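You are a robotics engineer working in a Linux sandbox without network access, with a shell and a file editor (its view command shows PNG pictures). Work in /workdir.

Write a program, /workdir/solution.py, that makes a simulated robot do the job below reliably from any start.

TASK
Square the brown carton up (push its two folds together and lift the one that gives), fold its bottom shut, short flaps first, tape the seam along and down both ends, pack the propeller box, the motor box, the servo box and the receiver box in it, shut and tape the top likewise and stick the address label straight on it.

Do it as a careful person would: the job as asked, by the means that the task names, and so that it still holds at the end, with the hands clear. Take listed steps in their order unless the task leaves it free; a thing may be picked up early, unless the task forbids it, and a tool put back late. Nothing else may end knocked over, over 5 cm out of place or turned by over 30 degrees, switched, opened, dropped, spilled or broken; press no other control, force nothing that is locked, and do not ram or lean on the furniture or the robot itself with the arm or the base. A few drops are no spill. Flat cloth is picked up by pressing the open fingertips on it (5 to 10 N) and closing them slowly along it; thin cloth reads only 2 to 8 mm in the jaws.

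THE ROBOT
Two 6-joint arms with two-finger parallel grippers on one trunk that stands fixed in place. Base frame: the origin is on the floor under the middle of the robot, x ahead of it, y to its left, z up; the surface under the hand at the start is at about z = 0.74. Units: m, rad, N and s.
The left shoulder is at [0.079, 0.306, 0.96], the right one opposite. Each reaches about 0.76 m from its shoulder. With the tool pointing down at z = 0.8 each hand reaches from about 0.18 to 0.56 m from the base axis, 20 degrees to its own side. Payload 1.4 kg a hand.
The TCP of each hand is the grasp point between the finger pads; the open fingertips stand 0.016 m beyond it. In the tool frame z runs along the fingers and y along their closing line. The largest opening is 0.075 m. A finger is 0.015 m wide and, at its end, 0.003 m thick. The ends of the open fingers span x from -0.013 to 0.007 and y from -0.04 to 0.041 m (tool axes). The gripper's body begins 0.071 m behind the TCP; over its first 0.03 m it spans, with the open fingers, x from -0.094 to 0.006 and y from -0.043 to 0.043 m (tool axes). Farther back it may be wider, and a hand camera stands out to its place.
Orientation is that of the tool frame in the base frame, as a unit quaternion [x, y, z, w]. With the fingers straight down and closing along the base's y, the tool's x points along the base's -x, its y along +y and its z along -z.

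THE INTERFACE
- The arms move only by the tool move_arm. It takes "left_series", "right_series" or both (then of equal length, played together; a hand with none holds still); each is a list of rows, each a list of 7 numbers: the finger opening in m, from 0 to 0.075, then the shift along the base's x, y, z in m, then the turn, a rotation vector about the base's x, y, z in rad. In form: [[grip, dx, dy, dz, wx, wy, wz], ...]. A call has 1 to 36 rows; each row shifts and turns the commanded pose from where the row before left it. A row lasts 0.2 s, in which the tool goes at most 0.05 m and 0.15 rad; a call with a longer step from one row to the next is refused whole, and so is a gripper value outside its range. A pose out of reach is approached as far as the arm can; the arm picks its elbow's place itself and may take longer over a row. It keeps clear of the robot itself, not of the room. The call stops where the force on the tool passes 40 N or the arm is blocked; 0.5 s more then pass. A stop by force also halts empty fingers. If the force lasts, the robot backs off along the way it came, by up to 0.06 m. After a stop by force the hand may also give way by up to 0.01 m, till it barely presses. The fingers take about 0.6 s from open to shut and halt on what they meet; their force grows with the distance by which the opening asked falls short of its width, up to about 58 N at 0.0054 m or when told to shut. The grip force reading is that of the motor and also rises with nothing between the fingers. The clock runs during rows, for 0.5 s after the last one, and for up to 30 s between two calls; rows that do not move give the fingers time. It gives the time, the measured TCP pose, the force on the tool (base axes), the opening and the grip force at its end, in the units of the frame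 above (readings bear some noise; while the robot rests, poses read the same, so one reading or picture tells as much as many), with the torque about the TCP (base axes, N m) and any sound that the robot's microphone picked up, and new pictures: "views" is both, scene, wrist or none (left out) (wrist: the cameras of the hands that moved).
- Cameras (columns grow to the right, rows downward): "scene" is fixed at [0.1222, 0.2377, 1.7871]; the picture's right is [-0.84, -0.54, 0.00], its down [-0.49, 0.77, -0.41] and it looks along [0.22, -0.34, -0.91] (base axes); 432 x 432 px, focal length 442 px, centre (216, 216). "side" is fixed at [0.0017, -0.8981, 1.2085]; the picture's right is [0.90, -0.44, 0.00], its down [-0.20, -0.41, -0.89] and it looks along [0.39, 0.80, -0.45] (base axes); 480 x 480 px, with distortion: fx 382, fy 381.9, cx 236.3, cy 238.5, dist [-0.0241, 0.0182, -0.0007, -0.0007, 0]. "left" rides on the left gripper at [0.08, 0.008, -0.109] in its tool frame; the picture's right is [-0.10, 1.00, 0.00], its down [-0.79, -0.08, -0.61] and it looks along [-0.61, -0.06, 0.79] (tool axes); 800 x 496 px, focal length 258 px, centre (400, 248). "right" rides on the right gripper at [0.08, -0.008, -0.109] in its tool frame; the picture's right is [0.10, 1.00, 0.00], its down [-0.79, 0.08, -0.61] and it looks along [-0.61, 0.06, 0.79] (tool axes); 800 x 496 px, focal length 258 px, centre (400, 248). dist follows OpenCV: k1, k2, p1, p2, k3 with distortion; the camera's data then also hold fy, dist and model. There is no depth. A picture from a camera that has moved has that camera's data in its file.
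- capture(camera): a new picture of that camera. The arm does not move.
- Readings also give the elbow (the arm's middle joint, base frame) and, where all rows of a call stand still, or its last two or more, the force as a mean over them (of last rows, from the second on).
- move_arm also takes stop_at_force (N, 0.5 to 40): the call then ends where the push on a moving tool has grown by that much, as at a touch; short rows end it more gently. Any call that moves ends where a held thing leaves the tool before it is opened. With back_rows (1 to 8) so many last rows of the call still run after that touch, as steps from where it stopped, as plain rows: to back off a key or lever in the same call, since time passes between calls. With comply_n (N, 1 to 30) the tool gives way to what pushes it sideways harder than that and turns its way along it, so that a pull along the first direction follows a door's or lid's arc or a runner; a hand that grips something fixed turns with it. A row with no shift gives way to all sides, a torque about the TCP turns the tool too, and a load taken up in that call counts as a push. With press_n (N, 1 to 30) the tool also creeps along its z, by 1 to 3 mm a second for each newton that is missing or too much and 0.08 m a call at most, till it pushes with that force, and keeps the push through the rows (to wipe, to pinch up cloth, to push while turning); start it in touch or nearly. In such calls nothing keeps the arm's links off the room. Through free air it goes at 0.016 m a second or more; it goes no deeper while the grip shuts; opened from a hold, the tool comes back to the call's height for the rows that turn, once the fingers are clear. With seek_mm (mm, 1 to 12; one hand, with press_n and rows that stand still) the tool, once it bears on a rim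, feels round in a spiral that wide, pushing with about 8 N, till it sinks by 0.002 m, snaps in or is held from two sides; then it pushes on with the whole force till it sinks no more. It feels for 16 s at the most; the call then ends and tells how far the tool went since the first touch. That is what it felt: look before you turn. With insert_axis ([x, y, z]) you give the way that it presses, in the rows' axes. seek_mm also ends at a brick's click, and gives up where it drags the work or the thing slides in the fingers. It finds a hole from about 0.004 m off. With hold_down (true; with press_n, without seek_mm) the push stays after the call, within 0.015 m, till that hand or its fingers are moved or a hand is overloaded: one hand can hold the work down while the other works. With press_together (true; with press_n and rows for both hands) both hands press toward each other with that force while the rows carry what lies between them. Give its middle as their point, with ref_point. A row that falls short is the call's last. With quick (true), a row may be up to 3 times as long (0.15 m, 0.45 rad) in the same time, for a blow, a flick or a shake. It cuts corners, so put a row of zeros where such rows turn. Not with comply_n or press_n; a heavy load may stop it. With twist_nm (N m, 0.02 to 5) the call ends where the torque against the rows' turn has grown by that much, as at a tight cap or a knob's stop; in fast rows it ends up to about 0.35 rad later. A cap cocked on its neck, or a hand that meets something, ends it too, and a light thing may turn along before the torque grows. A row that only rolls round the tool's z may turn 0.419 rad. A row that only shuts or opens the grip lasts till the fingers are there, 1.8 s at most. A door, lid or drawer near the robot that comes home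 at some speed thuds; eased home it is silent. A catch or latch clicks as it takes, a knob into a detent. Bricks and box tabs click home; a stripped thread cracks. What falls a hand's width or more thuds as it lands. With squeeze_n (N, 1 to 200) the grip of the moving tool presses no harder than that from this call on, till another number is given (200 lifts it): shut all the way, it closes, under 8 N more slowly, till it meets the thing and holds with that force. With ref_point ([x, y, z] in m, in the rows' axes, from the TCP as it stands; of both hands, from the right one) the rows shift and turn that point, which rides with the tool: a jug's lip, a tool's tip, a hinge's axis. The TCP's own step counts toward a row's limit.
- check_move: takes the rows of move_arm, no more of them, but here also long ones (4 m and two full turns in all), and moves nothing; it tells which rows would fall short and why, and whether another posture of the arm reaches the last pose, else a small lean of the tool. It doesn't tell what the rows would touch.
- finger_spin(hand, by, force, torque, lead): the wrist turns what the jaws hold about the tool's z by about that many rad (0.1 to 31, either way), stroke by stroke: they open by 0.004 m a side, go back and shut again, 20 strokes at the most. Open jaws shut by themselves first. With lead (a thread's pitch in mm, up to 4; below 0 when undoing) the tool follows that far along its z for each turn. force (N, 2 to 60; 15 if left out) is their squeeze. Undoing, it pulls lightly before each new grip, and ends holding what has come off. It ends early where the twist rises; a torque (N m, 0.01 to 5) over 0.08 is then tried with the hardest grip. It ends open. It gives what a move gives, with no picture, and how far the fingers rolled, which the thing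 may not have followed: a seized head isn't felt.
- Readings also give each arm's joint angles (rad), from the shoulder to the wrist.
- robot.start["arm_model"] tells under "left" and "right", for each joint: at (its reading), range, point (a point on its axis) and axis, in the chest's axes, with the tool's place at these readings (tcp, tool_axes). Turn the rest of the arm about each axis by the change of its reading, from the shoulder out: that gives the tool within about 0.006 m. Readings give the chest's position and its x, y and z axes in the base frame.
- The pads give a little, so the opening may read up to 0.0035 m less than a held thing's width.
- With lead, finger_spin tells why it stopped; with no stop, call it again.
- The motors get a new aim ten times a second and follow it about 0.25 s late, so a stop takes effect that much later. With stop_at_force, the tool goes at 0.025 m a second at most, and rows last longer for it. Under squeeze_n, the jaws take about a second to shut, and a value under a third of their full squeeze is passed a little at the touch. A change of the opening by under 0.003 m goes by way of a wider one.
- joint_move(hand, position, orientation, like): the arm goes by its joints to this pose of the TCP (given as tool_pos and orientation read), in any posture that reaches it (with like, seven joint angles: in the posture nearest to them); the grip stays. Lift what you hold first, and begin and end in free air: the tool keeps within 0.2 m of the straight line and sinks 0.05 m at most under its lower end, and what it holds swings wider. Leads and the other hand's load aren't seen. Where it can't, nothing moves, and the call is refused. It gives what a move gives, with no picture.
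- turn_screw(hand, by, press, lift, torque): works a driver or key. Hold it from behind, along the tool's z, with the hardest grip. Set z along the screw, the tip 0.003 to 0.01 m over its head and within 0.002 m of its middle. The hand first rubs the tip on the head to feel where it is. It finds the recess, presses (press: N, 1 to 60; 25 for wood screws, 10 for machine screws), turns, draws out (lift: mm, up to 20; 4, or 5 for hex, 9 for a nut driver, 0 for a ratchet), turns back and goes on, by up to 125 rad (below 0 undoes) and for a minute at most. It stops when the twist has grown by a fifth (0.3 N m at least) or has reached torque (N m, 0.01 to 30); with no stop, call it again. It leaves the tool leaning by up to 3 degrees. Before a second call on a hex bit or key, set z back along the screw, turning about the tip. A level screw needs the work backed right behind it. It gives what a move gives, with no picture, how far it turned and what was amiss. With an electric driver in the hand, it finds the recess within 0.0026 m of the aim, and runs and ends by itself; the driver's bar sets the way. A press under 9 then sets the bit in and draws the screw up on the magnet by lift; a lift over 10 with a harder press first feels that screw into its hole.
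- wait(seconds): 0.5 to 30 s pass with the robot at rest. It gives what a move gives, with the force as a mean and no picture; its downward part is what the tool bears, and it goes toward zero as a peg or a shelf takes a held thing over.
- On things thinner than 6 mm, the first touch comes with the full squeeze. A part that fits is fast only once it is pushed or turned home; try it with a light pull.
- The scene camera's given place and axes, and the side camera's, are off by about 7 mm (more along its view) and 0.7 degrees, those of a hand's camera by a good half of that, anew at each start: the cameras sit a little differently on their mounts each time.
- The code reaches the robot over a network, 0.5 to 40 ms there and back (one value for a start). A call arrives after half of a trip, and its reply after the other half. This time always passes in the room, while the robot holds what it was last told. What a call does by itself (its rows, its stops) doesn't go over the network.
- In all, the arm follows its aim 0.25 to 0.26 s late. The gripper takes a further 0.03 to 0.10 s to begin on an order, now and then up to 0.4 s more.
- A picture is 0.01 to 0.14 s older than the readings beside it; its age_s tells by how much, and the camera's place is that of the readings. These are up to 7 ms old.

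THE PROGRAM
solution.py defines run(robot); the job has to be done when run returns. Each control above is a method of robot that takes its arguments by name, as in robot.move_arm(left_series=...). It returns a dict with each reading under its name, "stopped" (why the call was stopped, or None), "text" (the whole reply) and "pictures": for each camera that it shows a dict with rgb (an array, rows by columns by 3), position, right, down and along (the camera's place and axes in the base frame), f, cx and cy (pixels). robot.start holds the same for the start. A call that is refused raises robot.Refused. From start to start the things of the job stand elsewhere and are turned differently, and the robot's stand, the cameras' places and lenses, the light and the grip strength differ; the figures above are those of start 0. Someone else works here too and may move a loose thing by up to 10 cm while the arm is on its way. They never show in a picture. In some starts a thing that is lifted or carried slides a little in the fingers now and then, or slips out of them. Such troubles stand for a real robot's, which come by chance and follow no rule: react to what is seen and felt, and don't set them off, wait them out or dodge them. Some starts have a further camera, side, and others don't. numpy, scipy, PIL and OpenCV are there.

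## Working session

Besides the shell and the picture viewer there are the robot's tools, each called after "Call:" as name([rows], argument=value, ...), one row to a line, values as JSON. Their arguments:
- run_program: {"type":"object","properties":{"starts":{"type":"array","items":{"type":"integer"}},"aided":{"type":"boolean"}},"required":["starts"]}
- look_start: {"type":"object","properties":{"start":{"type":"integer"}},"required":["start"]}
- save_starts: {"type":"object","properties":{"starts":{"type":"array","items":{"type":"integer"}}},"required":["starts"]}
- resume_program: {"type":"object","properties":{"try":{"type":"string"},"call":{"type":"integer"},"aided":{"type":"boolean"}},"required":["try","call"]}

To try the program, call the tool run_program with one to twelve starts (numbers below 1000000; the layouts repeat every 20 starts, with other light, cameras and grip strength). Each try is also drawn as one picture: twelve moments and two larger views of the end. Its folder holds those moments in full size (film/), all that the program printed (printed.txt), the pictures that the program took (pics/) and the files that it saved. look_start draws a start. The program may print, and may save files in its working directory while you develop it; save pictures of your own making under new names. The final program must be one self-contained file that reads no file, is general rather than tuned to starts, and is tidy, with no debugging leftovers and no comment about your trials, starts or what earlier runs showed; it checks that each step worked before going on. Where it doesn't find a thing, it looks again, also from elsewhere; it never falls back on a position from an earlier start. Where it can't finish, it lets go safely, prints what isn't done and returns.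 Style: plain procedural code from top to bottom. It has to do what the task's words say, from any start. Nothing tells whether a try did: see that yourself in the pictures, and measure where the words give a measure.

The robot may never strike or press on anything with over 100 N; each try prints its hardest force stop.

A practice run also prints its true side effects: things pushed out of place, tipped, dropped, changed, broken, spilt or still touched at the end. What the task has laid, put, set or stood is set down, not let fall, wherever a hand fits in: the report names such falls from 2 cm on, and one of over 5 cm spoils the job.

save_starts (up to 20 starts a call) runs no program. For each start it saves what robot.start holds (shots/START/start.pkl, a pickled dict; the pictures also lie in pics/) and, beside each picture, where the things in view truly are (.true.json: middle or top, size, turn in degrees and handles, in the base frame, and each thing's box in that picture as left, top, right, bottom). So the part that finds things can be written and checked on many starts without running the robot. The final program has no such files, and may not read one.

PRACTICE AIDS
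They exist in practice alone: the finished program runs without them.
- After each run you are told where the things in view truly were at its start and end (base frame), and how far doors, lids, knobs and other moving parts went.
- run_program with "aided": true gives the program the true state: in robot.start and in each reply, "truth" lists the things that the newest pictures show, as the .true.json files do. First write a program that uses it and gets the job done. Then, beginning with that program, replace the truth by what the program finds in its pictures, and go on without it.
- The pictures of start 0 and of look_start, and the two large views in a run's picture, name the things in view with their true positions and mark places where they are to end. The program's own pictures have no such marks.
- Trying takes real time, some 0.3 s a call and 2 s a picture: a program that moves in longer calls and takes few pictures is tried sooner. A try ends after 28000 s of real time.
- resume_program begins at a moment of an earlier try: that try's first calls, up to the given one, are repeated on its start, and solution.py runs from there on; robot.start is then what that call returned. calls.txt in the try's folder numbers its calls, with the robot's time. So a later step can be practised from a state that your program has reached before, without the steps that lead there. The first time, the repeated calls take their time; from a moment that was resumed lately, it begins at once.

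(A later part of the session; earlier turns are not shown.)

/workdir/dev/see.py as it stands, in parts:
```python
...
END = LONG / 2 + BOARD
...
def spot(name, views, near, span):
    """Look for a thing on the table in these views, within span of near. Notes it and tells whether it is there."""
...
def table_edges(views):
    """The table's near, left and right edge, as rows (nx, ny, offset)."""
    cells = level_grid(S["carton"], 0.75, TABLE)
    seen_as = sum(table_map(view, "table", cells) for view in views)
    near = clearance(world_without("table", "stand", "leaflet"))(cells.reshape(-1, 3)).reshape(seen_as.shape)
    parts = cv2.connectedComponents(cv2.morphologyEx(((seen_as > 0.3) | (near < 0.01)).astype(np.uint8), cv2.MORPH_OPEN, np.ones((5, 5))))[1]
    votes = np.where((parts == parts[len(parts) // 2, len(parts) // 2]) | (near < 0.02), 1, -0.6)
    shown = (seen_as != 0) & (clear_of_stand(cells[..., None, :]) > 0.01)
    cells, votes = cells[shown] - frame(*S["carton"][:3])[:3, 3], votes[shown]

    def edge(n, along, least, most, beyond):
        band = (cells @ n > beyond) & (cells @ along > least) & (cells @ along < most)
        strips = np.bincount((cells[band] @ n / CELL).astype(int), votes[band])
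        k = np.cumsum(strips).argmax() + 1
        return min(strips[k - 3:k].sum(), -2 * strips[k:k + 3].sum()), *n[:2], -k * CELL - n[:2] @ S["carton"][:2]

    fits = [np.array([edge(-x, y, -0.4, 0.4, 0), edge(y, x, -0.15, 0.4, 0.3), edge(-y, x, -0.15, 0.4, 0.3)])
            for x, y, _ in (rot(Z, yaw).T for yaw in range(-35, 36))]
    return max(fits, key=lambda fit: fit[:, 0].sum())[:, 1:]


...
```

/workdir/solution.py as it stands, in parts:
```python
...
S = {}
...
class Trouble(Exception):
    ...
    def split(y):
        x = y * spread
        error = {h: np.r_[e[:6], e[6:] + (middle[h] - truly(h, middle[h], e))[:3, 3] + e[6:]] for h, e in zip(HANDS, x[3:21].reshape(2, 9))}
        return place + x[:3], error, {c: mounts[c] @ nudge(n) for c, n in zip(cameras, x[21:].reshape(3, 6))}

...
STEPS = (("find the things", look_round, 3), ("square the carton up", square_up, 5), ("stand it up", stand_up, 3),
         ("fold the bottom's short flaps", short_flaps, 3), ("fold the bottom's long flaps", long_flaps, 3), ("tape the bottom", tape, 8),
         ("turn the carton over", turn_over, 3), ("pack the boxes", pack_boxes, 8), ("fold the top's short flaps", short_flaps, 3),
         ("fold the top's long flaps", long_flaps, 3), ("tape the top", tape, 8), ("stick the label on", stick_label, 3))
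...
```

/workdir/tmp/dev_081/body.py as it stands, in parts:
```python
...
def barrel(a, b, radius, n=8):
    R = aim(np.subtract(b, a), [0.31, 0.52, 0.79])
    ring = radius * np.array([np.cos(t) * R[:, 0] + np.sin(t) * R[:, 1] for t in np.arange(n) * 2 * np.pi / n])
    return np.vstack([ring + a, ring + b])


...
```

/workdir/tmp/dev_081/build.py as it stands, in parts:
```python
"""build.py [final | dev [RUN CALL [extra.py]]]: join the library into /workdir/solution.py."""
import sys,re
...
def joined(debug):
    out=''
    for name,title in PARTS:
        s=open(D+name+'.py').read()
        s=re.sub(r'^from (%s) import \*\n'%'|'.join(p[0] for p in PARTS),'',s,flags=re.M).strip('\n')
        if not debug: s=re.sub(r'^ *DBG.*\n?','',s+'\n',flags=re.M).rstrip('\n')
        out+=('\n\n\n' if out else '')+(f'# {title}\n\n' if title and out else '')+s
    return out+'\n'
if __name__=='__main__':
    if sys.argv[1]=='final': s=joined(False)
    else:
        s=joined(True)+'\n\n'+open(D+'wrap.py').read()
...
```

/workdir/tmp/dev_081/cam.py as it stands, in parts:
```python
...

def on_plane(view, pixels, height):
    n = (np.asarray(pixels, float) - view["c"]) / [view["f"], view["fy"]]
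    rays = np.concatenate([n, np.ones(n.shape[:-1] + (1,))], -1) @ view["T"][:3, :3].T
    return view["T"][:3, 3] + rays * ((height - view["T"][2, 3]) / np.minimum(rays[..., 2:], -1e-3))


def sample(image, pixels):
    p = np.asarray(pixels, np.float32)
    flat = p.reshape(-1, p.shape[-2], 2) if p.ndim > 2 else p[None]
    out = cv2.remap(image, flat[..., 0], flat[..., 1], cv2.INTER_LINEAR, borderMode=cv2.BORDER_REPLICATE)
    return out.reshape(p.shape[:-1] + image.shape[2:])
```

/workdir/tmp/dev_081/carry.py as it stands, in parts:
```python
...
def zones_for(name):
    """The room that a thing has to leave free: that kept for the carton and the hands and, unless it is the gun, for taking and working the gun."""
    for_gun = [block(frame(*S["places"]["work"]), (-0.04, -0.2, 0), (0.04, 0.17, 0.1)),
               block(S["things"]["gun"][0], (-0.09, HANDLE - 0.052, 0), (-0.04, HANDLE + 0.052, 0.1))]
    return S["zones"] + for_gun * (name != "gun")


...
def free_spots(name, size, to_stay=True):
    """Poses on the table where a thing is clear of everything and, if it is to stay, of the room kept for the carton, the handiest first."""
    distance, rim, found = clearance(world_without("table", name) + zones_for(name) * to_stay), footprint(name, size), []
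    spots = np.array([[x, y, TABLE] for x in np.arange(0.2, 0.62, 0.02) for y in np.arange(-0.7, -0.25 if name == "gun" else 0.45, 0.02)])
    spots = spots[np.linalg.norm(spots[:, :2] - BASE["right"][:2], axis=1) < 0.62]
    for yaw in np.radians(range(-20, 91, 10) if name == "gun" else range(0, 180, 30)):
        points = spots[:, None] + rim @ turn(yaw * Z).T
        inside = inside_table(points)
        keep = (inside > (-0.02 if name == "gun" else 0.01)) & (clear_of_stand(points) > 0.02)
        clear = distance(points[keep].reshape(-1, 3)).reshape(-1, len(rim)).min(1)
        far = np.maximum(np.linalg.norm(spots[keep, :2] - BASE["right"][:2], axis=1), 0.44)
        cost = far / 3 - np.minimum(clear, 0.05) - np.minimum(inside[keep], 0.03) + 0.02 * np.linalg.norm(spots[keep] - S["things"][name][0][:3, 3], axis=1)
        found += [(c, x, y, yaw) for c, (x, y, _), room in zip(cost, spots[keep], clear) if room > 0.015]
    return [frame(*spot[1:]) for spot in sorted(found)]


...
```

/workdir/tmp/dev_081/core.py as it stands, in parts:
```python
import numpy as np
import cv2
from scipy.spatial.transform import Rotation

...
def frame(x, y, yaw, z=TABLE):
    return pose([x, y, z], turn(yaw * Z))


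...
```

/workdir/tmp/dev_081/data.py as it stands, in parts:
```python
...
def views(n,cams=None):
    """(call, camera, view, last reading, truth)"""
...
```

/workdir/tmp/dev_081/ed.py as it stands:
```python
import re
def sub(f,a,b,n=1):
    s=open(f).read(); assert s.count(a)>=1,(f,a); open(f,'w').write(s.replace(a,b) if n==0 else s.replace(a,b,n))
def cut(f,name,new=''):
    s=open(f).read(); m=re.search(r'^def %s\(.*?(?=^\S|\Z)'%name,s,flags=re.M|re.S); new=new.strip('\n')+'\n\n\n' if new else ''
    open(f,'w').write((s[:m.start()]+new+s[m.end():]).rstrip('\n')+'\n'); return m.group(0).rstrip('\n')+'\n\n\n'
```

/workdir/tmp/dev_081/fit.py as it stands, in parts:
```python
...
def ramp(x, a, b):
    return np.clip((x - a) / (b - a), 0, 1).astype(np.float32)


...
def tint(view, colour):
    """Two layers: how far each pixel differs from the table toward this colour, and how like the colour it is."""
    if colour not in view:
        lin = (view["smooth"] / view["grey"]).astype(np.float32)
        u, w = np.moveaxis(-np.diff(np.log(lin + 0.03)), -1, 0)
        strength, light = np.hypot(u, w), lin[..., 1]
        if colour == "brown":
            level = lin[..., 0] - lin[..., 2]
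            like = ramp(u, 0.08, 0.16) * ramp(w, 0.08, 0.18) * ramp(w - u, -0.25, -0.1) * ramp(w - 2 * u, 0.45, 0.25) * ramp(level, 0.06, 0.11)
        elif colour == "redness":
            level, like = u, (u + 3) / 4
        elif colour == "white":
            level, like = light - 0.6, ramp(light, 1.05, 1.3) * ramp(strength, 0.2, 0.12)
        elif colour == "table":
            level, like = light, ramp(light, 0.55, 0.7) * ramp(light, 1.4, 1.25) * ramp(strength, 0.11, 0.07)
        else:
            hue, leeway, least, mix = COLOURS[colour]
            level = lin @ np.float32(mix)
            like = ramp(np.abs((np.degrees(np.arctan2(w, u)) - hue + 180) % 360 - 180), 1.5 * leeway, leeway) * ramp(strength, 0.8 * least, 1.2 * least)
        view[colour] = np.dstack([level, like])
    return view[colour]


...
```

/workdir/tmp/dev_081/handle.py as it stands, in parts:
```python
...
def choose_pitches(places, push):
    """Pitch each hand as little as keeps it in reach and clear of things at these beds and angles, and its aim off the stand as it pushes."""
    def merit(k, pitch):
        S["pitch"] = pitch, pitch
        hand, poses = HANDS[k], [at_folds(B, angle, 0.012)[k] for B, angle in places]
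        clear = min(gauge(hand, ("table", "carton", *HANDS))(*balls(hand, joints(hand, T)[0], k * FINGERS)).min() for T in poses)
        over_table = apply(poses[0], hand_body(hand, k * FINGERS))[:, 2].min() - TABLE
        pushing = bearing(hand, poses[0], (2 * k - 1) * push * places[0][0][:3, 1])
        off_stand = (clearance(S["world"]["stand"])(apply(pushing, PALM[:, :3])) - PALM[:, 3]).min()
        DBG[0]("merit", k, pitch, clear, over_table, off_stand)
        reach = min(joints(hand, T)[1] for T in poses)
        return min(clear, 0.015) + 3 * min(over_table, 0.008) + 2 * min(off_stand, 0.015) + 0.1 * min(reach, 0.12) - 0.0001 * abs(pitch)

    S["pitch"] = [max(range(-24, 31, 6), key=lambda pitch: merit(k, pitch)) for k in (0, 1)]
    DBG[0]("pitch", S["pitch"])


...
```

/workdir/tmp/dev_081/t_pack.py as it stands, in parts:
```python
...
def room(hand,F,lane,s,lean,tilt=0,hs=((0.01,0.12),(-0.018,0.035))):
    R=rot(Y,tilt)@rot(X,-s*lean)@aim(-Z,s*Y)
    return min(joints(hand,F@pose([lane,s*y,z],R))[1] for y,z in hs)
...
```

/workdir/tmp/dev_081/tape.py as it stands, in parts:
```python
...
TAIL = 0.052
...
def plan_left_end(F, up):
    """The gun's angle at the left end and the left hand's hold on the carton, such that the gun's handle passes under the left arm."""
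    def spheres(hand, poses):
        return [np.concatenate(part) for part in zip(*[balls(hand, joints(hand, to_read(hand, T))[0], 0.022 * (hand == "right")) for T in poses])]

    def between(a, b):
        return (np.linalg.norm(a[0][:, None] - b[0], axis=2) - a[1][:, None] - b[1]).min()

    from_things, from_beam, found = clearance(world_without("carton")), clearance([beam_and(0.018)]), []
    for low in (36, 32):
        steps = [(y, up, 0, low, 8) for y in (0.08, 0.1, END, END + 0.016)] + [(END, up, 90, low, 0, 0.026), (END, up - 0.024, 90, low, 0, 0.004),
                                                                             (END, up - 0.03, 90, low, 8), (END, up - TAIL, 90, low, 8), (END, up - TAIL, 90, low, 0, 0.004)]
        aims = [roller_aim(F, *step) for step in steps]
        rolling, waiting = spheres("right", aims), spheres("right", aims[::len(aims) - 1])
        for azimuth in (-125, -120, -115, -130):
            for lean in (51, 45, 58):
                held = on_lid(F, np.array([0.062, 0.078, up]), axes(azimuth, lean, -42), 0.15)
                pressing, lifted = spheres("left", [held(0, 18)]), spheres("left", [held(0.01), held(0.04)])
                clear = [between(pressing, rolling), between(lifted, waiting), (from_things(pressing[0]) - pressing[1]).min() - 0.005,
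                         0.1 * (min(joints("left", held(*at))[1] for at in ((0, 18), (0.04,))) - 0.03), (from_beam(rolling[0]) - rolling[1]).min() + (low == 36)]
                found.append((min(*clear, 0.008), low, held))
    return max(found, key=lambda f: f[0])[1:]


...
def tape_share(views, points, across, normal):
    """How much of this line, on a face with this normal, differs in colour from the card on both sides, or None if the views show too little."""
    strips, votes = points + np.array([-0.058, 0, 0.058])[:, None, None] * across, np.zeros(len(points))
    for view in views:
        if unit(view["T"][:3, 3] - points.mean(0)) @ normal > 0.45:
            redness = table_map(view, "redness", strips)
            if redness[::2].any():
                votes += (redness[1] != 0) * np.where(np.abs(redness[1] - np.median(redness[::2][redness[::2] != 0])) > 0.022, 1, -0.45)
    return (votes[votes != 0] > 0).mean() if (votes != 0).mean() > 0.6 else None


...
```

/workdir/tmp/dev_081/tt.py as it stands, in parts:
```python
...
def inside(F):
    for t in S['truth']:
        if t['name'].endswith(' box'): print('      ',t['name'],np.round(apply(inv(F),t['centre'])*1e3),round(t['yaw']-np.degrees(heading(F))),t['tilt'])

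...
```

```bash
cd /workdir/dev; cat > fmt.py <<'E'
"""Wrap long lines inside brackets."""
import tokenize,io,ast
def wrap(src,W=130):
    tree=ast.dump(ast.parse(src)); stuck=set()
    while True:
        lines=src.split('\n'); long=[i for i,l in enumerate(lines) if len(l)>W and l not in stuck]
        if not long: break
        cands={i:[] for i in long}; stack=[]; prev=None
        for t in tokenize.generate_tokens(io.StringIO(src).readline):
            i=t.start[0]-1
            if stack and i in cands and prev.start[0]==t.start[0] and t.type not in (tokenize.NL,tokenize.NEWLINE):
                kind=0 if t.string=='for' else 1 if prev.string==',' and not stack[-1][1] else 2 if t.string in('if','and','or','else') else 3 if t.string in('+','-','&','|','*') and lines[i][t.end[1]]==' ' else None
                if kind is not None: cands[i].append((len(stack),kind,t.start[1],stack[-1][0]))
            if t.type==tokenize.OP and t.string in '([{': stack.append([t.end[1],False])
            elif t.type==tokenize.OP and t.string in ')]}': stack.pop()
            elif stack and t.string in('for','lambda'): stack[-1][1]=True
            elif stack and t.string in('in',':'): stack[-1][1]=False
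            prev=t
        for i in long[::-1]:
            l=lines[i]; ok=[c for c in cands[i] if c[2]<=W+1 and c[3]+len(l)-c[2]<=W]
            if not ok: ok=[c for c in cands[i] if c[2]<=W+1 and c[2]-c[3]>40]
            if not ok: stuck.add(l); continue
            d,k,col,ind=min(ok,key=lambda c:(c[0]+c[1]*0.3+(c[3]>75)*1.5,-c[2] if c[1] else c[2]))
            lines[i]=l[:col].rstrip()+'\n'+' '*ind+l[col:]
        src='\n'.join(lines)
    assert ast.dump(ast.parse(src))==tree
    return src,stuck
E
python3 - <<'E'
from ed import *
s=open('cam.py').read(); a=s.index('def on_plane'); b=s.index('def sample'); open('cam.py','w').write(s[:a]+s[b:])
sub('core.py','import numpy as np\nimport cv2\n','''"""Erect a flat carton, tape its bottom, pack four boxes in it, tape its top and label it.

Lengths are in metres and poses are 4 x 4 matrices in the base frame. A place on the table is (x, y, yaw).
The steps of the job are listed in STEPS, at the end. Each is checked in the pictures and tried again if it has not worked.
"""
import cv2
import numpy as np
''')
sub('core.py','S = {}\n','# What is known so far of the robot and the room.\nS = {}\n')
sub('carry.py','"""The room that a thing has to leave free: that kept for the carton and the hands and, unless it is the gun, for taking and working the gun."""','"""The room that a thing has to leave free: for the carton, the hands and, unless it is the gun, for the work with the gun."""')
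sub('carry.py','"""Poses on the table where a thing is clear of everything and, if it is to stay, of the room kept for the carton, the handiest first."""','"""Poses where a thing is clear of everything and, if it is to stay, of the room kept for the carton, the handiest first."""')
sub('handle.py','"""Pitch each hand as little as keeps it in reach and clear of things at these beds and angles, and its aim off the stand as it pushes."""','"""Pitch each hand as little as keeps it in reach and clear of things at these beds and angles, and its aim off the stand."""')
sub('tape.py','"""How much of this line, on a face with this normal, differs in colour from the card on both sides, or None if the views show too little."""','"""How much of this line on the carton differs in colour from the card on both sides, or None if the views show too little."""')
sub('fit.py','''            like = ramp(u, 0.08, 0.16) * ramp(w, 0.08, 0.18) * ramp(w - u, -0.25, -0.1) * ramp(w - 2 * u, 0.45, 0.25) * ramp(level, 0.06, 0.11)
''','''            like = ramp(u, 0.08, 0.16) * ramp(w, 0.08, 0.18) * ramp(w - u, -0.25, -0.1) * ramp(w - 2 * u, 0.45, 0.25)
            like *= ramp(level, 0.06, 0.11)
''')
sub('fit.py','''            like = ramp(np.abs((np.degrees(np.arctan2(w, u)) - hue + 180) % 360 - 180), 1.5 * leeway, leeway) * ramp(strength, 0.8 * least, 1.2 * least)
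''','''            off_hue = np.abs((np.degrees(np.arctan2(w, u)) - hue + 180) % 360 - 180)
            like = ramp(off_hue, 1.5 * leeway, leeway) * ramp(strength, 0.8 * least, 1.2 * least)
''')
sub('tape.py','''        steps = [(y, up, 0, low, 8) for y in (0.08, 0.1, END, END + 0.016)] + [(END, up, 90, low, 0, 0.026), (END, up - 0.024, 90, low, 0, 0.004),
                                                                             (END, up - 0.03, 90, low, 8), (END, up - TAIL, 90, low, 8), (END, up - TAIL, 90, low, 0, 0.004)]
''','''        steps = [(y, up, 0, low, 8) for y in (0.08, 0.1, END, END + 0.016)]
        steps += [(END, up - drop, 90, low, push, off)
                  for drop, push, off in ((0, 0, 0.026), (0.024, 0, 0.004), (0.03, 8, 0), (TAIL, 8, 0), (TAIL, 0, 0.004))]
''')
sub('see.py','''    parts = cv2.connectedComponents(cv2.morphologyEx(((seen_as > 0.3) | (near < 0.01)).astype(np.uint8), cv2.MORPH_OPEN, np.ones((5, 5))))[1]
''','''    on_table = ((seen_as > 0.3) | (near < 0.01)).astype(np.uint8)
    parts = cv2.connectedComponents(cv2.morphologyEx(on_table, cv2.MORPH_OPEN, np.ones((5, 5))))[1]
''')
sub('build.py',"s=joined(False)\n","\n        import fmt; s,stuck=fmt.wrap(joined(False)); print(*stuck,sep='\\n')\n")
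E
python3 build.py final; python3 t_lint.py; grep -c "" ../solution.py; awk '{match($0,/^ */); if (RLENGTH>62) {print p; print $0}; p=$0}' ../solution.py
```

```text
    """Push the folds together and lift the one that gives, shift the carton to the right as it stands open, and set its creases."""
    """The gun's angle at the left end and the left hand's hold on the carton, such that the gun's handle passes under the left arm."""
    """Feel for the table beside the folds and bring the fingertips to them. Gives the fingertips' heights and the hands' leads."""
    """Look at the flat carton from many sides to learn how the arms and cameras truly stand. Gives the carton's place and the views."""
    """The carton's walls and flaps. x holds its place, its shear, the angles of its upper and its lower flaps, and whether it lies.
    """A hand, its hold on a thing, a free spot and the hold there. The right hand can take it up there for work, if may or must be."""
    """Measure the carton from three sides, and tell which of the states expected of it since the last look it is in. Gives the views."""
        cost = far / 3 - np.minimum(clear, 0.05) - np.minimum(inside[keep], 0.03) + 0.02 * np.linalg.norm(spots[keep] - S["things"][name][0][:3, 3], axis=1)
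    """The holds by which the right hand can take a thing to work with it: now, or later, with the carton open on its work spot."""
2399 lines
unused ['run'] twice []
[]
Counter({120: 57, 130: 16, 150: 1})
2399
        barrel(second + 0.03 * out, second + 0.078 * out, 0.033), barrel(first, second + 0.04 * out - 0.03 * unit(second - first),
                                                                         0.03),
    known = ((cells - view["T"][:3, 3]) @ view["T"][:3, 2] > 0.03) & ((px > 1)
                                                                      & (px < np.array(view["rgb"].shape[1::-1]) - 2)).all(-1)
        return min(clear, 0.015) + 3 * min(over_table, 0.008) + 2 * min(off_stand,
                                                                        0.015) + 0.1 * min(reach, 0.12) - 0.0001 * abs(pitch)
```

```bash
cd /workdir/dev; grep -n -B3 -A3 "barrel(second + 0.03" body.py plan.py | cut -c1-170; python3 - <<'E'
from ed import *
sub('handle.py','"""Push the folds together and lift the one that gives, shift the carton to the right as it stands open, and set its creases."""','"""Push the folds together and lift the one that gives, shift the open carton to the right, and set its creases."""')
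sub('tape.py','''"""The gun's angle at the left end and the left hand's hold on the carton, such that the gun's handle passes under the left arm."""''','''"""The gun's angle at the left end and the left hand's hold on the carton, such that the handle passes under the left arm."""''')
sub('handle.py','''"""Feel for the table beside the folds and bring the fingertips to them. Gives the fingertips' heights and the hands' leads."""''','''"""Feel for the table beside the folds and bring the fingertips to them. Gives their heights and the hands' leads."""''')
sub('survey.py','''"""Look at the flat carton from many sides to learn how the arms and cameras truly stand. Gives the carton's place and the views."""''','''"""Look at the flat carton from many sides to learn how the arms and cameras truly stand. Gives its place and the views."""''')
sub('see.py','''x holds its place, its shear, the angles of its upper and its lower flaps, and whether it lies.''','''x holds its place, its shear, the angles of its upper and lower flaps, and whether it lies.''')
sub('carry.py','''"""A hand, its hold on a thing, a free spot and the hold there. The right hand can take it up there for work, if may or must be."""''','''"""A hand, its hold on a thing, a free spot and the hold there. Spots where the right hand can take it for work come first."""''')
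sub('see.py','''"""Measure the carton from three sides, and tell which of the states expected of it since the last look it is in. Gives the views."""''','''"""Measure the carton from three sides, to tell which state of those expected since the last look it is in. Gives the views."""''')
sub('carry.py','''"""The holds by which the right hand can take a thing to work with it: now, or later, with the carton open on its work spot."""''','''"""The holds by which the right hand can take a thing for work: now, or later, with the carton open on its work spot."""''')
sub('carry.py','''        cost = far / 3 - np.minimum(clear, 0.05) - np.minimum(inside[keep], 0.03) + 0.02 * np.linalg.norm(spots[keep] - S["things"][name][0][:3, 3], axis=1)
''','''        cost = far / 3 - np.minimum(clear, 0.05) - np.minimum(inside[keep], 0.03)
        cost += 0.02 * np.linalg.norm(spots[keep] - S["things"][name][0][:3, 3], axis=1)
''')
sub('fit.py','''    known = ((cells - view["T"][:3, 3]) @ view["T"][:3, 2] > 0.03) & ((px > 1) & (px < np.array(view["rgb"].shape[1::-1]) - 2)).all(-1)
''','''    known = (cells - view["T"][:3, 3]) @ view["T"][:3, 2] > 0.03
    known &= ((px > 1) & (px < np.array(view["rgb"].shape[1::-1]) - 2)).all(-1)
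''')
sub('handle.py','''        return min(clear, 0.015) + 3 * min(over_table, 0.008) + 2 * min(off_stand, 0.015) + 0.1 * min(reach, 0.12) - 0.0001 * abs(pitch)
''','''        free = min(clear, 0.015) + 3 * min(over_table, 0.008) + 2 * min(off_stand, 0.015)
        return free + 0.1 * min(reach, 0.12) - 0.0001 * abs(pitch)
''')
sub('fmt.py','W=130','W=132')
E
python3 build.py final; python3 t_lint.py;  awk '{match($0,/^ */); if (RLENGTH>56) {print p; print $0}; p=$0}' ../solution.py
```

```text
body.py-42-    out = -np.cross(across, unit(second - first))
body.py-43-    bent = elbow + 0.06 * np.cross(unit(first - elbow), across)
body.py-44-    return [apply(T, p) for p in hand_parts(hand, opening)] + [
body.py:45:        barrel(second + 0.03 * out, second + 0.078 * out, 0.033), barrel(first, second + 0.04 * out - 0.03 * unit(second - first), 0.03),
body.py-46-        barrel(first - 0.035 * across, first + 0.035 * across, 0.035), barrel(first, bent, 0.038),
body.py-47-        barrel(elbow, bent, 0.05), barrel(shoulder, elbow, 0.042)]
body.py-48-

2393 lines
unused ['run'] twice []
[]
Counter({120: 59, 130: 19})
        barrel(second + 0.03 * out, second + 0.078 * out, 0.033), barrel(first, second + 0.04 * out - 0.03 * unit(second - first),
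                                                                         0.03),
                    puts = abs(hold[2]) <= most and holds(hand, name, goal, size, hold[:1] * (name == "gun"), hold[1:2],
                                                          (0,) if name == "gun" else (0, 8, -8))
```

```bash
cd /workdir/dev; python3 - <<'E'
from ed import *
sub('body.py',"0.078 * out, 0.033), barrel(first,","0.078 * out, 0.033),\n        barrel(first,")
E
(./D "3" "12" 2>&1 | grep -v "^release\|^lower" | tail -6 | cut -c1-200); python3 build.py final; python3 t_lint.py; rm -rf ../tmp/dev_082; mkdir ../tmp/dev_082; cp *.py ../tmp/dev_082; cp ../solution.py ../tmp/final_082.py
```

```text
carry<clamp_and_carry<stand_up l label 12:2
clamp_and_carry<stand_up l label 12:1
press_down<tape_off<tape_seam b arms 12:0
press_down<tape_off<tape_seam b arms 3:0
take<move<make_room r stand 3:1
take<move<make_room r table 12:4

2393 lines
unused ['run'] twice []
[]
Counter({120: 59, 130: 18})
```

Call:
run_program(starts=[212,213,214,215,216,217,218,219,220,221,222,223])

```text
start 212: the program ran to its end; ended at 1193 s after 716 calls; force stops 0; side effects: none; picture: runs/082_start212/film.png
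truly, at the start (base frame, m): brown carton middle [0.476, -0.1, 0.742], turned -102.0 degrees; propeller box middle [0.627, -0.215, 0.757], turned -105.0 degrees; brown carton inside top [0.432, -0.091, 0.828], turned -102.0 degrees; motor box middle [0.357, 0.08, 0.76], turned 92.0 degrees; servo box middle [0.416, 0.255, 0.758], turned -114.0 degrees; receiver box middle [0.467, 0.091, 0.753], turned -169.0 degrees; address label middle [0.618, 0.109, 0.815], turned -80.0 degrees; brown carton back bottom flap middle [0.35, -0.248, 0.752], turned to 0.0 degrees (shut 90.0, open 0.0); brown carton right bottom flap middle [0.347, -0.283, 0.745], turned to -0.0 degrees (shut 90.0, open 0.0); brown carton back wall middle [0.442, -0.267, 0.752], turned to 178.0 degrees (shut 90.0, open 0.0); brown carton front bottom flap middle [0.384, -0.082, 0.742], turned to 0.0 degrees (shut 90.0, open 0.0); brown carton right wall middle [0.435, -0.301, 0.745], turned to 2.0 degrees (shut 90.0, open 0.0); brown carton left bottom flap middle [0.395, -0.048, 0.749], turned to 0.0 degrees (shut 90.0, open 0.0); brown carton left wall middle [0.483, -0.066, 0.749], turned to 2.0 degrees (shut 90.0, open 0.0); brown carton back top flap middle [0.534, -0.286, 0.752], turned to 0.0 degrees (shut 90.0, open 0.0); brown carton front top flap middle [0.568, -0.119, 0.742], turned to 0.0 degrees (shut 90.0, open 0.0)
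truly, at the end (base frame, m): brown carton middle [0.483, -0.129, 0.792], turned -65.0 degrees; propeller box middle [0.439, -0.14, 0.764], turned 116.0 degrees; brown carton inside top [0.405, -0.166, 0.748], turned -65.0 degrees; motor box middle [0.383, -0.17, 0.763], turned -153.0 degrees; servo box middle [0.381, -0.169, 0.801], turned -62.0 degrees; receiver box middle [0.439, -0.144, 0.794], turned -64.0 degrees; address label middle [0.442, -0.15, 0.845], turned -158.0 degrees; red tape gun middle [0.289, -0.548, 0.769], turned 11.0 degrees; brown carton right top flap middle [0.438, -0.24, 0.839], turned to 90.0 degrees (shut 90.0, open 0.0); brown carton right wall middle [0.458, -0.279, 0.792], turned to 88.0 degrees (shut 90.0, open 0.0); brown carton back wall middle [0.328, -0.208, 0.792], turned to 92.0 degrees (shut 90.0, open 0.0); brown carton back top flap middle [0.367, -0.19, 0.843], turned to 89.9 degrees (shut 90.0, open 0.0); brown carton right bottom flap middle [0.438, -0.24, 0.745], turned to 89.7 degrees (shut 90.0, open 0.0); folded t-shirt middle [0.113, -0.827, 0.769], turned 169.0 degrees; brown carton back bottom flap middle [0.367, -0.19, 0.742], turned to 90.0 degrees (shut 90.0, open 0.0); folded t-shirt middle [0.122, -0.832, 0.749], turned 166.0 degrees
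truly, parts that move: brown carton back bottom flap turns from 90 (shut) to 0 (open) degrees: 0 at the start, -0.7 to 90.3 on the way, 90 at the end; brown carton right bottom flap turns from 90 (shut) to 0 (open) degrees: -0 at the start, -1.3 to 148.1 on the way, 89.7 at the end; brown carton back wall turns from 90 (shut) to 0 (open) degrees: 178 at the start, 45 to 178 on the way, 92 at the end; brown carton front bottom flap turns from 90 (shut) to 0 (open) degrees: 0 at the start, -1.5 to 90.4 on the way, 90 at the end; brown carton right wall turns from 90 (shut) to 0 (open) degrees: 2 at the start, 2 to 135 on the way, 88 at the end; brown carton left bottom flap turns from 90 (shut) to 0 (open) degrees: 0 at the start, -20.6 to 153.3 on the way, 89.7 at the end; brown carton left wall turns from 90 (shut) to 0 (open) degrees: 2 at the start, 2 to 135 on the way, 88 at the end; brown carton back top flap turns from 90 (shut) to 0 (open) degrees: 0 at the start, -0.9 to 90.3 on the way, 89.9 at the end

start 213: the program ran to its end; ended at 1217 s after 732 calls; force stops 0; side effects: none; picture: runs/082_start213/film.png
truly, at the start (base frame, m): brown carton middle [0.367, -0.099, 0.742], turned -108.0 degrees; propeller box middle [0.525, -0.266, 0.757], turned -105.0 degrees; brown carton inside top [0.324, -0.085, 0.828], turned -108.0 degrees; motor box middle [0.359, 0.139, 0.76], turned 70.0 degrees; servo box middle [0.478, 0.086, 0.758], turned 69.0 degrees; receiver box middle [0.364, 0.245, 0.753], turned 127.0 degrees; address label middle [0.597, 0.176, 0.815], turned -113.0 degrees; brown carton back wall middle [0.314, -0.261, 0.752], turned to 178.0 degrees (shut 90.0, open 0.0); brown carton back top flap middle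 [0.403, -0.29, 0.752], turned to 0.0 degrees (shut 90.0, open 0.0); brown carton left wall middle [0.377, -0.066, 0.749], turned to 2.0 degrees (shut 90.0, open 0.0); brown carton right wall middle [0.303, -0.294, 0.745], turned to 2.0 degrees (shut 90.0, open 0.0); brown carton front top flap middle [0.456, -0.128, 0.742], turned to 0.0 degrees (shut 90.0, open 0.0); brown carton back bottom flap middle [0.225, -0.231, 0.752], turned to 0.0 degrees (shut 90.0, open 0.0); brown carton left top flap middle [0.463, -0.094, 0.749], turned to 0.0 degrees (shut 90.0, open 0.0); brown carton front bottom flap middle [0.277, -0.07, 0.742], turned to 0.0 degrees (shut 90.0, open 0.0); brown carton right top flap middle [0.388, -0.322, 0.745], turned to -0.0 degrees (shut 90.0, open 0.0)
truly, at the end (base frame, m): brown carton middle [0.47, -0.13, 0.792], turned -62.0 degrees; propeller box middle [0.43, -0.138, 0.764], turned -61.0 degrees; brown carton inside top [0.393, -0.171, 0.748], turned -62.0 degrees; motor box middle [0.372, -0.176, 0.765], turned 30.0 degrees; servo box middle [0.37, -0.182, 0.803], turned -58.0 degrees; receiver box middle [0.427, -0.147, 0.794], turned -61.0 degrees; address label middle [0.433, -0.153, 0.845], turned -152.0 degrees; red tape gun middle [0.365, -0.585, 0.769], turned 12.0 degrees; brown carton right top flap middle [0.43, -0.244, 0.839], turned to 90.0 degrees (shut 90.0, open 0.0); brown carton right wall middle [0.451, -0.281, 0.792], turned to 88.0 degrees (shut 90.0, open 0.0); brown carton back wall middle [0.319, -0.217, 0.792], turned to 92.0 degrees (shut 90.0, open 0.0); brown carton back top flap middle [0.357, -0.196, 0.843], turned to 89.9 degrees (shut 90.0, open 0.0); brown carton right bottom flap middle [0.43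, -0.244, 0.745], turned to 89.7 degrees (shut 90.0, open 0.0); brown carton back bottom flap middle [0.357, -0.196, 0.742], turned to 90.0 degrees (shut 90.0, open 0.0); brown carton front top flap middle [0.432, -0.151, 0.843], turned to 90.2 degrees (shut 90.0, open 0.0); folded t-shirt middle [0.063, -0.827, 0.769], turned 169.0 degrees
truly, parts that move: brown carton back wall turns from 90 (shut) to 0 (open) degrees: 178 at the start, 45 to 178 on the way, 92 at the end; brown carton back top flap turns from 90 (shut) to 0 (open) degrees: 0 at the start, -1.5 to 90.3 on the way, 89.9 at the end; brown carton left wall turns from 90 (shut) to 0 (open) degrees: 2 at the start, 2 to 135 on the way, 88 at the end; brown carton right wall turns from 90 (shut) to 0 (open) degrees: 2 at the start, 2 to 135 on the way, 88 at the end; brown carton front top flap turns from 90 (shut) to 0 (open) degrees: 0 at the start, -1.2 to 90.3 on the way, 90.2 at the end; brown carton back bottom flap turns from 90 (shut) to 0 (open) degrees: 0 at the start, 0 to 90.3 on the way, 90 at the end; brown carton left top flap turns from 90 (shut) to 0 (open) degrees: 0 at the start, 0 to 93.8 on the way, 89.9 at the end; brown carton front bottom flap turns from 90 (shut) to 0 (open) degrees: 0 at the start, 0 to 90.3 on the way, 90 at the end

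start 214: the program ran to its end; ended at 1190 s after 678 calls; force stops 0; side effects: none; picture: runs/082_start214/film.png
truly, at the start (base frame, m): brown carton middle [0.37, -0.203, 0.742], turned -95.0 degrees; propeller box middle [0.527, -0.315, 0.757], turned -105.0 degrees; brown carton inside top [0.326, -0.199, 0.828], turned -95.0 degrees; motor box middle [0.33, -0.006, 0.76], turned -89.0 degrees; servo box middle [0.29, 0.128, 0.758], turned 58.0 degrees; receiver box middle [0.44, 0.072, 0.753], turned -52.0 degrees; address label middle [0.594, -0.021, 0.815], turned -99.0 degrees; brown carton back bottom flap middle [0.261, -0.364, 0.752], turned to 0.0 degrees (shut 90.0, open 0.0); brown carton front bottom flap middle [0.277, -0.195, 0.742], turned to 0.0 degrees (shut 90.0, open 0.0); brown carton back wall middle [0.355, -0.373, 0.752], turned to 178.0 degrees (shut 90.0, open 0.0); brown carton left bottom flap middle [0.284, -0.16, 0.749], turned to 0.0 degrees (shut 90.0, open 0.0); brown carton left wall middle [0.374, -0.168, 0.749], turned to 2.0 degrees (shut 90.0, open 0.0); brown carton back top flap middle [0.448, -0.381, 0.752], turned to 0.0 degrees (shut 90.0, open 0.0); brown carton front top flap middle [0.464, -0.212, 0.742], turned to 0.0 degrees (shut 90.0, open 0.0); brown carton left top flap middle [0.463, -0.177, 0.749], turned to 0.0 degrees (shut 90.0, open 0.0); red tape gun middle [0.343, -0.582, 0.769], turned -8.0 degrees
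truly, at the end (base frame, m): brown carton middle [0.471, -0.143, 0.792], turned -65.0 degrees; propeller box middle [0.425, -0.161, 0.764], turned 113.0 degrees; brown carton inside top [0.393, -0.18, 0.748], turned -65.0 degrees; motor box middle [0.368, -0.186, 0.763], turned 116.0 degrees; servo box middle [0.369, -0.191, 0.801], turned 117.0 degrees; receiver box middle [0.422, -0.158, 0.794], turned -64.0 degrees; address label middle [0.433, -0.164, 0.845], turned -158.0 degrees; red tape gun middle [0.212, -0.586, 0.769], turned 2.0 degrees; brown carton right top flap middle [0.427, -0.254, 0.839], turned to 90.0 degrees (shut 90.0, open 0.0); brown carton right wall middle [0.446, -0.293, 0.792], turned to 88.1 degrees (shut 90.0, open 0.0); brown carton back wall middle [0.317, -0.222, 0.792], turned to 91.9 degrees (shut 90.0, open 0.0); brown carton back top flap middle [0.356, -0.204, 0.843], turned to 89.9 degrees (shut 90.0, open 0.0); brown carton back bottom flap middle [0.356, -0.204, 0.742], turned to 90.0 degrees (shut 90.0, open 0.0); brown carton front top flap middle [0.432, -0.162, 0.843], turned to 90.3 degrees (shut 90.0, open 0.0); brown carton left top flap middle [0.362, -0.111, 0.839], turned to 90.0 degrees (shut 90.0, open 0.0); brown carton front bottom flap middle [0.432, -0.162, 0.742], turned to 90.0 degrees (shut 90.0, open 0.0)
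truly, parts that move: brown carton back bottom flap turns from 90 (shut) to 0 (open) degrees: 0 at the start, -0.7 to 90.3 on the way, 90 at the end; brown carton front bottom flap turns from 90 (shut) to 0 (open) degrees: 0 at the start, -1.5 to 90.4 on the way, 90 at the end; brown carton back wall turns from 90 (shut) to 0 (open) degrees: 178 at the start, 45 to 178 on the way, 91.9 at the end; brown carton left bottom flap turns from 90 (shut) to 0 (open) degrees: 0 at the start, -21.4 to 152.2 on the way, 89.7 at the end; brown carton left wall turns from 90 (shut) to 0 (open) degrees: 2 at the start, 2 to 135 on the way, 88.1 at the end; brown carton back top flap turns from 90 (shut) to 0 (open) degrees: 0 at the start, -0.1 to 90.3 on the way, 89.9 at the end; brown carton front top flap turns from 90 (shut) to 0 (open) degrees: 0 at the start, -1.5 to 90.3 on the way, 90.3 at the end; brown carton left top flap turns from 90 (shut) to 0 (open) degrees: 0 at the start, 0 to 98.8 on the way, 90 at the end

start 215: the program ran to its end; ended at 1197 s after 716 calls; force stops 0; side effects: none; picture: runs/082_start215/film.png
truly, at the start (base frame, m): brown carton middle [0.367, 0.035, 0.742], turned -93.0 degrees; propeller box middle [0.571, -0.143, 0.757], turned -106.0 degrees; brown carton inside top [0.323, 0.037, 0.828], turned -93.0 degrees; motor box middle [0.554, 0.313, 0.76], turned -174.0 degrees; servo box middle [0.447, 0.278, 0.758], turned -99.0 degrees; receiver box middle [0.319, 0.244, 0.753], turned 156.0 degrees; address label middle [0.647, 0.23, 0.815], turned -95.0 degrees; brown carton back bottom flap middle [0.266, -0.13, 0.752], turned to 0.0 degrees (shut 90.0, open 0.0); brown carton back wall middle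 [0.359, -0.135, 0.752], turned to 178.0 degrees (shut 90.0, open 0.0); brown carton front bottom flap middle [0.273, 0.039, 0.742], turned to 0.0 degrees (shut 90.0, open 0.0); brown carton left bottom flap middle [0.279, 0.074, 0.749], turned to 0.0 degrees (shut 90.0, open 0.0); brown carton left wall middle [0.369, 0.07, 0.749], turned to 2.0 degrees (shut 90.0, open 0.0); brown carton back top flap middle [0.453, -0.139, 0.752], turned to 0.0 degrees (shut 90.0, open 0.0); brown carton front top flap middle [0.461, 0.031, 0.742], turned to 0.0 degrees (shut 90.0, open 0.0); brown carton left top flap middle [0.459, 0.066, 0.749], turned to 0.0 degrees (shut 90.0, open 0.0); red tape gun middle [0.319, -0.345, 0.769], turned -7.0 degrees
truly, at the end (base frame, m): brown carton middle [0.479, -0.103, 0.792], turned -66.0 degrees; propeller box middle [0.441, -0.111, 0.764], turned -66.0 degrees; brown carton inside top [0.4, -0.138, 0.748], turned -66.0 degrees; motor box middle [0.377, -0.143, 0.763], turned -155.0 degrees; servo box middle [0.375, -0.142, 0.801], turned 115.0 degrees; receiver box middle [0.435, -0.117, 0.794], turned -65.0 degrees; address label middle [0.442, -0.126, 0.845], turned -155.0 degrees; red tape gun middle [0.447, -0.404, 0.769], turned 42.0 degrees; folded t-shirt middle [0.063, -0.727, 0.769], turned 169.0 degrees; brown carton right top flap middle [0.432, -0.213, 0.839], turned to 90.0 degrees (shut 90.0, open 0.0); brown carton right wall middle [0.45, -0.252, 0.792], turned to 87.9 degrees (shut 90.0, open 0.0); folded t-shirt middle [0.072, -0.732, 0.749], turned 166.0 degrees; brown carton back wall middle [0.323, -0.179, 0.792], turned to 92.1 degrees (shut 90.0, open 0.0); brown carton back top flap middle [0.362, -0.161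, 0.843], turned to 89.9 degrees (shut 90.0, open 0.0); washing basket middle [0.444, -0.752, 0.775], turned 167.0 degrees; brown carton back bottom flap middle [0.362, -0.161, 0.742], turned to 90.0 degrees (shut 90.0, open 0.0)
truly, parts that move: brown carton back bottom flap turns from 90 (shut) to 0 (open) degrees: 0 at the start, 0 to 90.3 on the way, 90 at the end; brown carton back wall turns from 90 (shut) to 0 (open) degrees: 178 at the start, 45 to 178 on the way, 92.1 at the end; brown carton front bottom flap turns from 90 (shut) to 0 (open) degrees: 0 at the start, -0.1 to 90.3 on the way, 90 at the end; brown carton left bottom flap turns from 90 (shut) to 0 (open) degrees: 0 at the start, -20.6 to 150.9 on the way, 89.7 at the end; brown carton left wall turns from 90 (shut) to 0 (open) degrees: 2 at the start, 2 to 135 on the way, 87.9 at the end; brown carton back top flap turns from 90 (shut) to 0 (open) degrees: 0 at the start, -0.7 to 90.3 on the way, 89.9 at the end; brown carton front top flap turns from 90 (shut) to 0 (open) degrees: 0 at the start, -1.5 to 90.3 on the way, 90.3 at the end; brown carton left top flap turns from 90 (shut) to 0 (open) degrees: 0 at the start, 0 to 102.1 on the way, 90 at the end

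start 216: the program ran to its end; ended at 1170 s after 687 calls; force stops 0; side effects: none; picture: runs/082_start216/film.png
truly, at the start (base frame, m): brown carton middle [0.261, -0.147, 0.742], turned -93.0 degrees; propeller box middle [0.445, -0.3, 0.757], turned -107.0 degrees; brown carton inside top [0.216, -0.145, 0.828], turned -93.0 degrees; motor box middle [0.278, 0.066, 0.76], turned -82.0 degrees; servo box middle [0.362, 0.098, 0.758], turned -107.0 degrees; receiver box middle [0.272, 0.171, 0.753], turned -18.0 degrees; address label middle [0.519, 0.094, 0.815], turned -107.0 degrees; brown carton left wall middle [0.262, -0.112, 0.749], turned to 2.0 degrees (shut 90.0, open 0.0); brown carton left top flap middle [0.352, -0.116, 0.749], turned to 0.0 degrees (shut 90.0, open 0.0); brown carton front top flap middle [0.355, -0.151, 0.742], turned to 0.0 degrees (shut 90.0, open 0.0); label feeder middle [0.544, 0.086, 0.777], turned -107.0 degrees; brown carton left bottom flap middle [0.173, -0.108, 0.749], turned to 0.0 degrees (shut 90.0, open 0.0); brown carton back wall middle [0.253, -0.316, 0.752], turned to 178.0 degrees (shut 90.0, open 0.0); brown carton front bottom flap middle [0.167, -0.142, 0.742], turned to 0.0 degrees (shut 90.0, open 0.0); brown carton back top flap middle [0.347, -0.321, 0.752], turned to 0.0 degrees (shut 90.0, open 0.0); brown carton back bottom flap middle [0.159, -0.312, 0.752], turned to 0.0 degrees (shut 90.0, open 0.0)
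truly, at the end (base frame, m): brown carton middle [0.444, -0.133, 0.792], turned -64.0 degrees; propeller box middle [0.4, -0.149, 0.764], turned -67.0 degrees; brown carton inside top [0.366, -0.171, 0.748], turned -64.0 degrees; motor box middle [0.345, -0.173, 0.765], turned 26.0 degrees; servo box middle [0.347, -0.183, 0.803], turned -63.0 degrees; receiver box middle [0.4, -0.15, 0.794], turned 117.0 degrees; address label middle [0.407, -0.157, 0.845], turned -154.0 degrees; red tape gun middle [0.286, -0.605, 0.769], turned 1.0 degrees; brown carton right top flap middle [0.4, -0.244, 0.839], turned to 89.9 degrees (shut 90.0, open 0.0); brown carton right wall middle [0.42, -0.282, 0.792], turned to 88.5 degrees (shut 90.0, open 0.0); brown carton back top flap middle [0.329, -0.193, 0.843], turned to 89.9 degrees (shut 90.0, open 0.0); brown carton back wall middle [0.29, -0.212, 0.792], turned to 91.5 degrees (shut 90.0, open 0.0); brown carton back bottom flap middle [0.329, -0.193, 0.742], turned to 90.0 degrees (shut 90.0, open 0.0); brown carton front top flap middle [0.405, -0.152, 0.843], turned to 90.2 degrees (shut 90.0, open 0.0); brown carton left top flap middle [0.334, -0.101, 0.839], turned to 89.9 degrees (shut 90.0, open 0.0); brown carton front bottom flap middle [0.405, -0.152, 0.742], turned to 90.0 degrees (shut 90.0, open 0.0)
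truly, parts that move: brown carton left wall turns from 90 (shut) to 0 (open) degrees: 2 at the start, 2 to 135 on the way, 88.5 at the end; brown carton left top flap turns from 90 (shut) to 0 (open) degrees: 0 at the start, 0 to 91.5 on the way, 89.9 at the end; brown carton front top flap turns from 90 (shut) to 0 (open) degrees: 0 at the start, -1.5 to 90.3 on the way, 90.2 at the end; brown carton left bottom flap turns from 90 (shut) to 0 (open) degrees: 0 at the start, -21.3 to 147.4 on the way, 89.7 at the end; brown carton back wall turns from 90 (shut) to 0 (open) degrees: 178 at the start, 45 to 178 on the way, 91.5 at the end; brown carton front bottom flap turns from 90 (shut) to 0 (open) degrees: 0 at the start, 0 to 90.3 on the way, 90 at the end; brown carton back top flap turns from 90 (shut) to 0 (open) degrees: 0 at the start, -0.7 to 90.3 on the way, 89.9 at the end; brown carton back bottom flap turns from 90 (shut) to 0 (open) degrees: 0 at the start, 0 to 90.3 on the way, 90 at the end

start 217: the program ran to its end; ended at 1180 s after 678 calls; force stops 0; side effects: none; picture: runs/082_start217/film.png
truly, at the start (base frame, m): brown carton middle [0.401, -0.138, 0.742], turned -103.0 degrees; propeller box middle [0.577, -0.265, 0.757], turned -105.0 degrees; brown carton inside top [0.357, -0.129, 0.828], turned -103.0 degrees; motor box middle [0.481, 0.195, 0.76], turned -136.0 degrees; servo box middle [0.335, 0.225, 0.758], turned 80.0 degrees; receiver box middle [0.393, 0.063, 0.753], turned -6.0 degrees; address label middle [0.581, 0.093, 0.815], turned -103.0 degrees; brown carton left bottom flap middle [0.321, -0.084, 0.749], turned to 0.0 degrees (shut 90.0, open 0.0); brown carton front bottom flap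 middle [0.309, -0.118, 0.742], turned to 0.0 degrees (shut 90.0, open 0.0); brown carton left wall middle [0.409, -0.104, 0.749], turned to 2.0 degrees (shut 90.0, open 0.0); brown carton back bottom flap middle [0.272, -0.284, 0.752], turned to 0.0 degrees (shut 90.0, open 0.0); brown carton back wall middle [0.364, -0.304, 0.752], turned to 178.0 degrees (shut 90.0, open 0.0); brown carton left top flap middle [0.496, -0.124, 0.749], turned to 0.0 degrees (shut 90.0, open 0.0); brown carton right bottom flap middle [0.268, -0.319, 0.745], turned to -0.0 degrees (shut 90.0, open 0.0); brown carton front top flap middle [0.493, -0.159, 0.742], turned to 0.0 degrees (shut 90.0, open 0.0); brown carton right wall middle [0.356, -0.339, 0.745], turned to 2.0 degrees (shut 90.0, open 0.0)
truly, at the end (base frame, m): brown carton middle [0.475, -0.125, 0.792], turned -63.0 degrees; propeller box middle [0.432, -0.137, 0.764], turned 117.0 degrees; brown carton inside top [0.397, -0.164, 0.748], turned -63.0 degrees; motor box middle [0.376, -0.164, 0.765], turned 27.0 degrees; servo box middle [0.374, -0.172, 0.803], turned -64.0 degrees; receiver box middle [0.431, -0.143, 0.794], turned 116.0 degrees; address label middle [0.437, -0.144, 0.845], turned -153.0 degrees; red tape gun middle [0.348, -0.516, 0.769], turned 11.0 degrees; brown carton right top flap middle [0.433, -0.238, 0.839], turned to 90.0 degrees (shut 90.0, open 0.0); brown carton right wall middle [0.453, -0.276, 0.792], turned to 87.9 degrees (shut 90.0, open 0.0); brown carton back wall middle [0.323, -0.208, 0.792], turned to 92.1 degrees (shut 90.0, open 0.0); brown carton back top flap middle [0.361, -0.189, 0.843], turned to 89.9 degrees (shut 90.0, open 0.0); brown carton right bottom flap middle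 [0.433, -0.238, 0.745], turned to 89.7 degrees (shut 90.0, open 0.0); brown carton back bottom flap middle [0.361, -0.189, 0.742], turned to 90.0 degrees (shut 90.0, open 0.0); brown carton front top flap middle [0.436, -0.144, 0.843], turned to 90.2 degrees (shut 90.0, open 0.0); brown carton left top flap middle [0.365, -0.096, 0.839], turned to 89.9 degrees (shut 90.0, open 0.0)
truly, parts that move: brown carton left bottom flap turns from 90 (shut) to 0 (open) degrees: 0 at the start, -20.9 to 151.7 on the way, 89.7 at the end; brown carton front bottom flap turns from 90 (shut) to 0 (open) degrees: 0 at the start, -1.5 to 90.3 on the way, 90 at the end; brown carton left wall turns from 90 (shut) to 0 (open) degrees: 2 at the start, 2 to 135 on the way, 87.9 at the end; brown carton back bottom flap turns from 90 (shut) to 0 (open) degrees: 0 at the start, -0.6 to 90.3 on the way, 90 at the end; brown carton back wall turns from 90 (shut) to 0 (open) degrees: 178 at the start, 45 to 178 on the way, 92.1 at the end; brown carton left top flap turns from 90 (shut) to 0 (open) degrees: 0 at the start, 0 to 98 on the way, 89.9 at the end; brown carton right bottom flap turns from 90 (shut) to 0 (open) degrees: -0 at the start, -1.2 to 147.8 on the way, 89.7 at the end; brown carton front top flap turns from 90 (shut) to 0 (open) degrees: 0 at the start, -1.5 to 90.3 on the way, 90.2 at the end

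start 218: the program ran to its end; ended at 1203 s after 724 calls; force stops 0; side effects: none; picture: runs/082_start218/film.png
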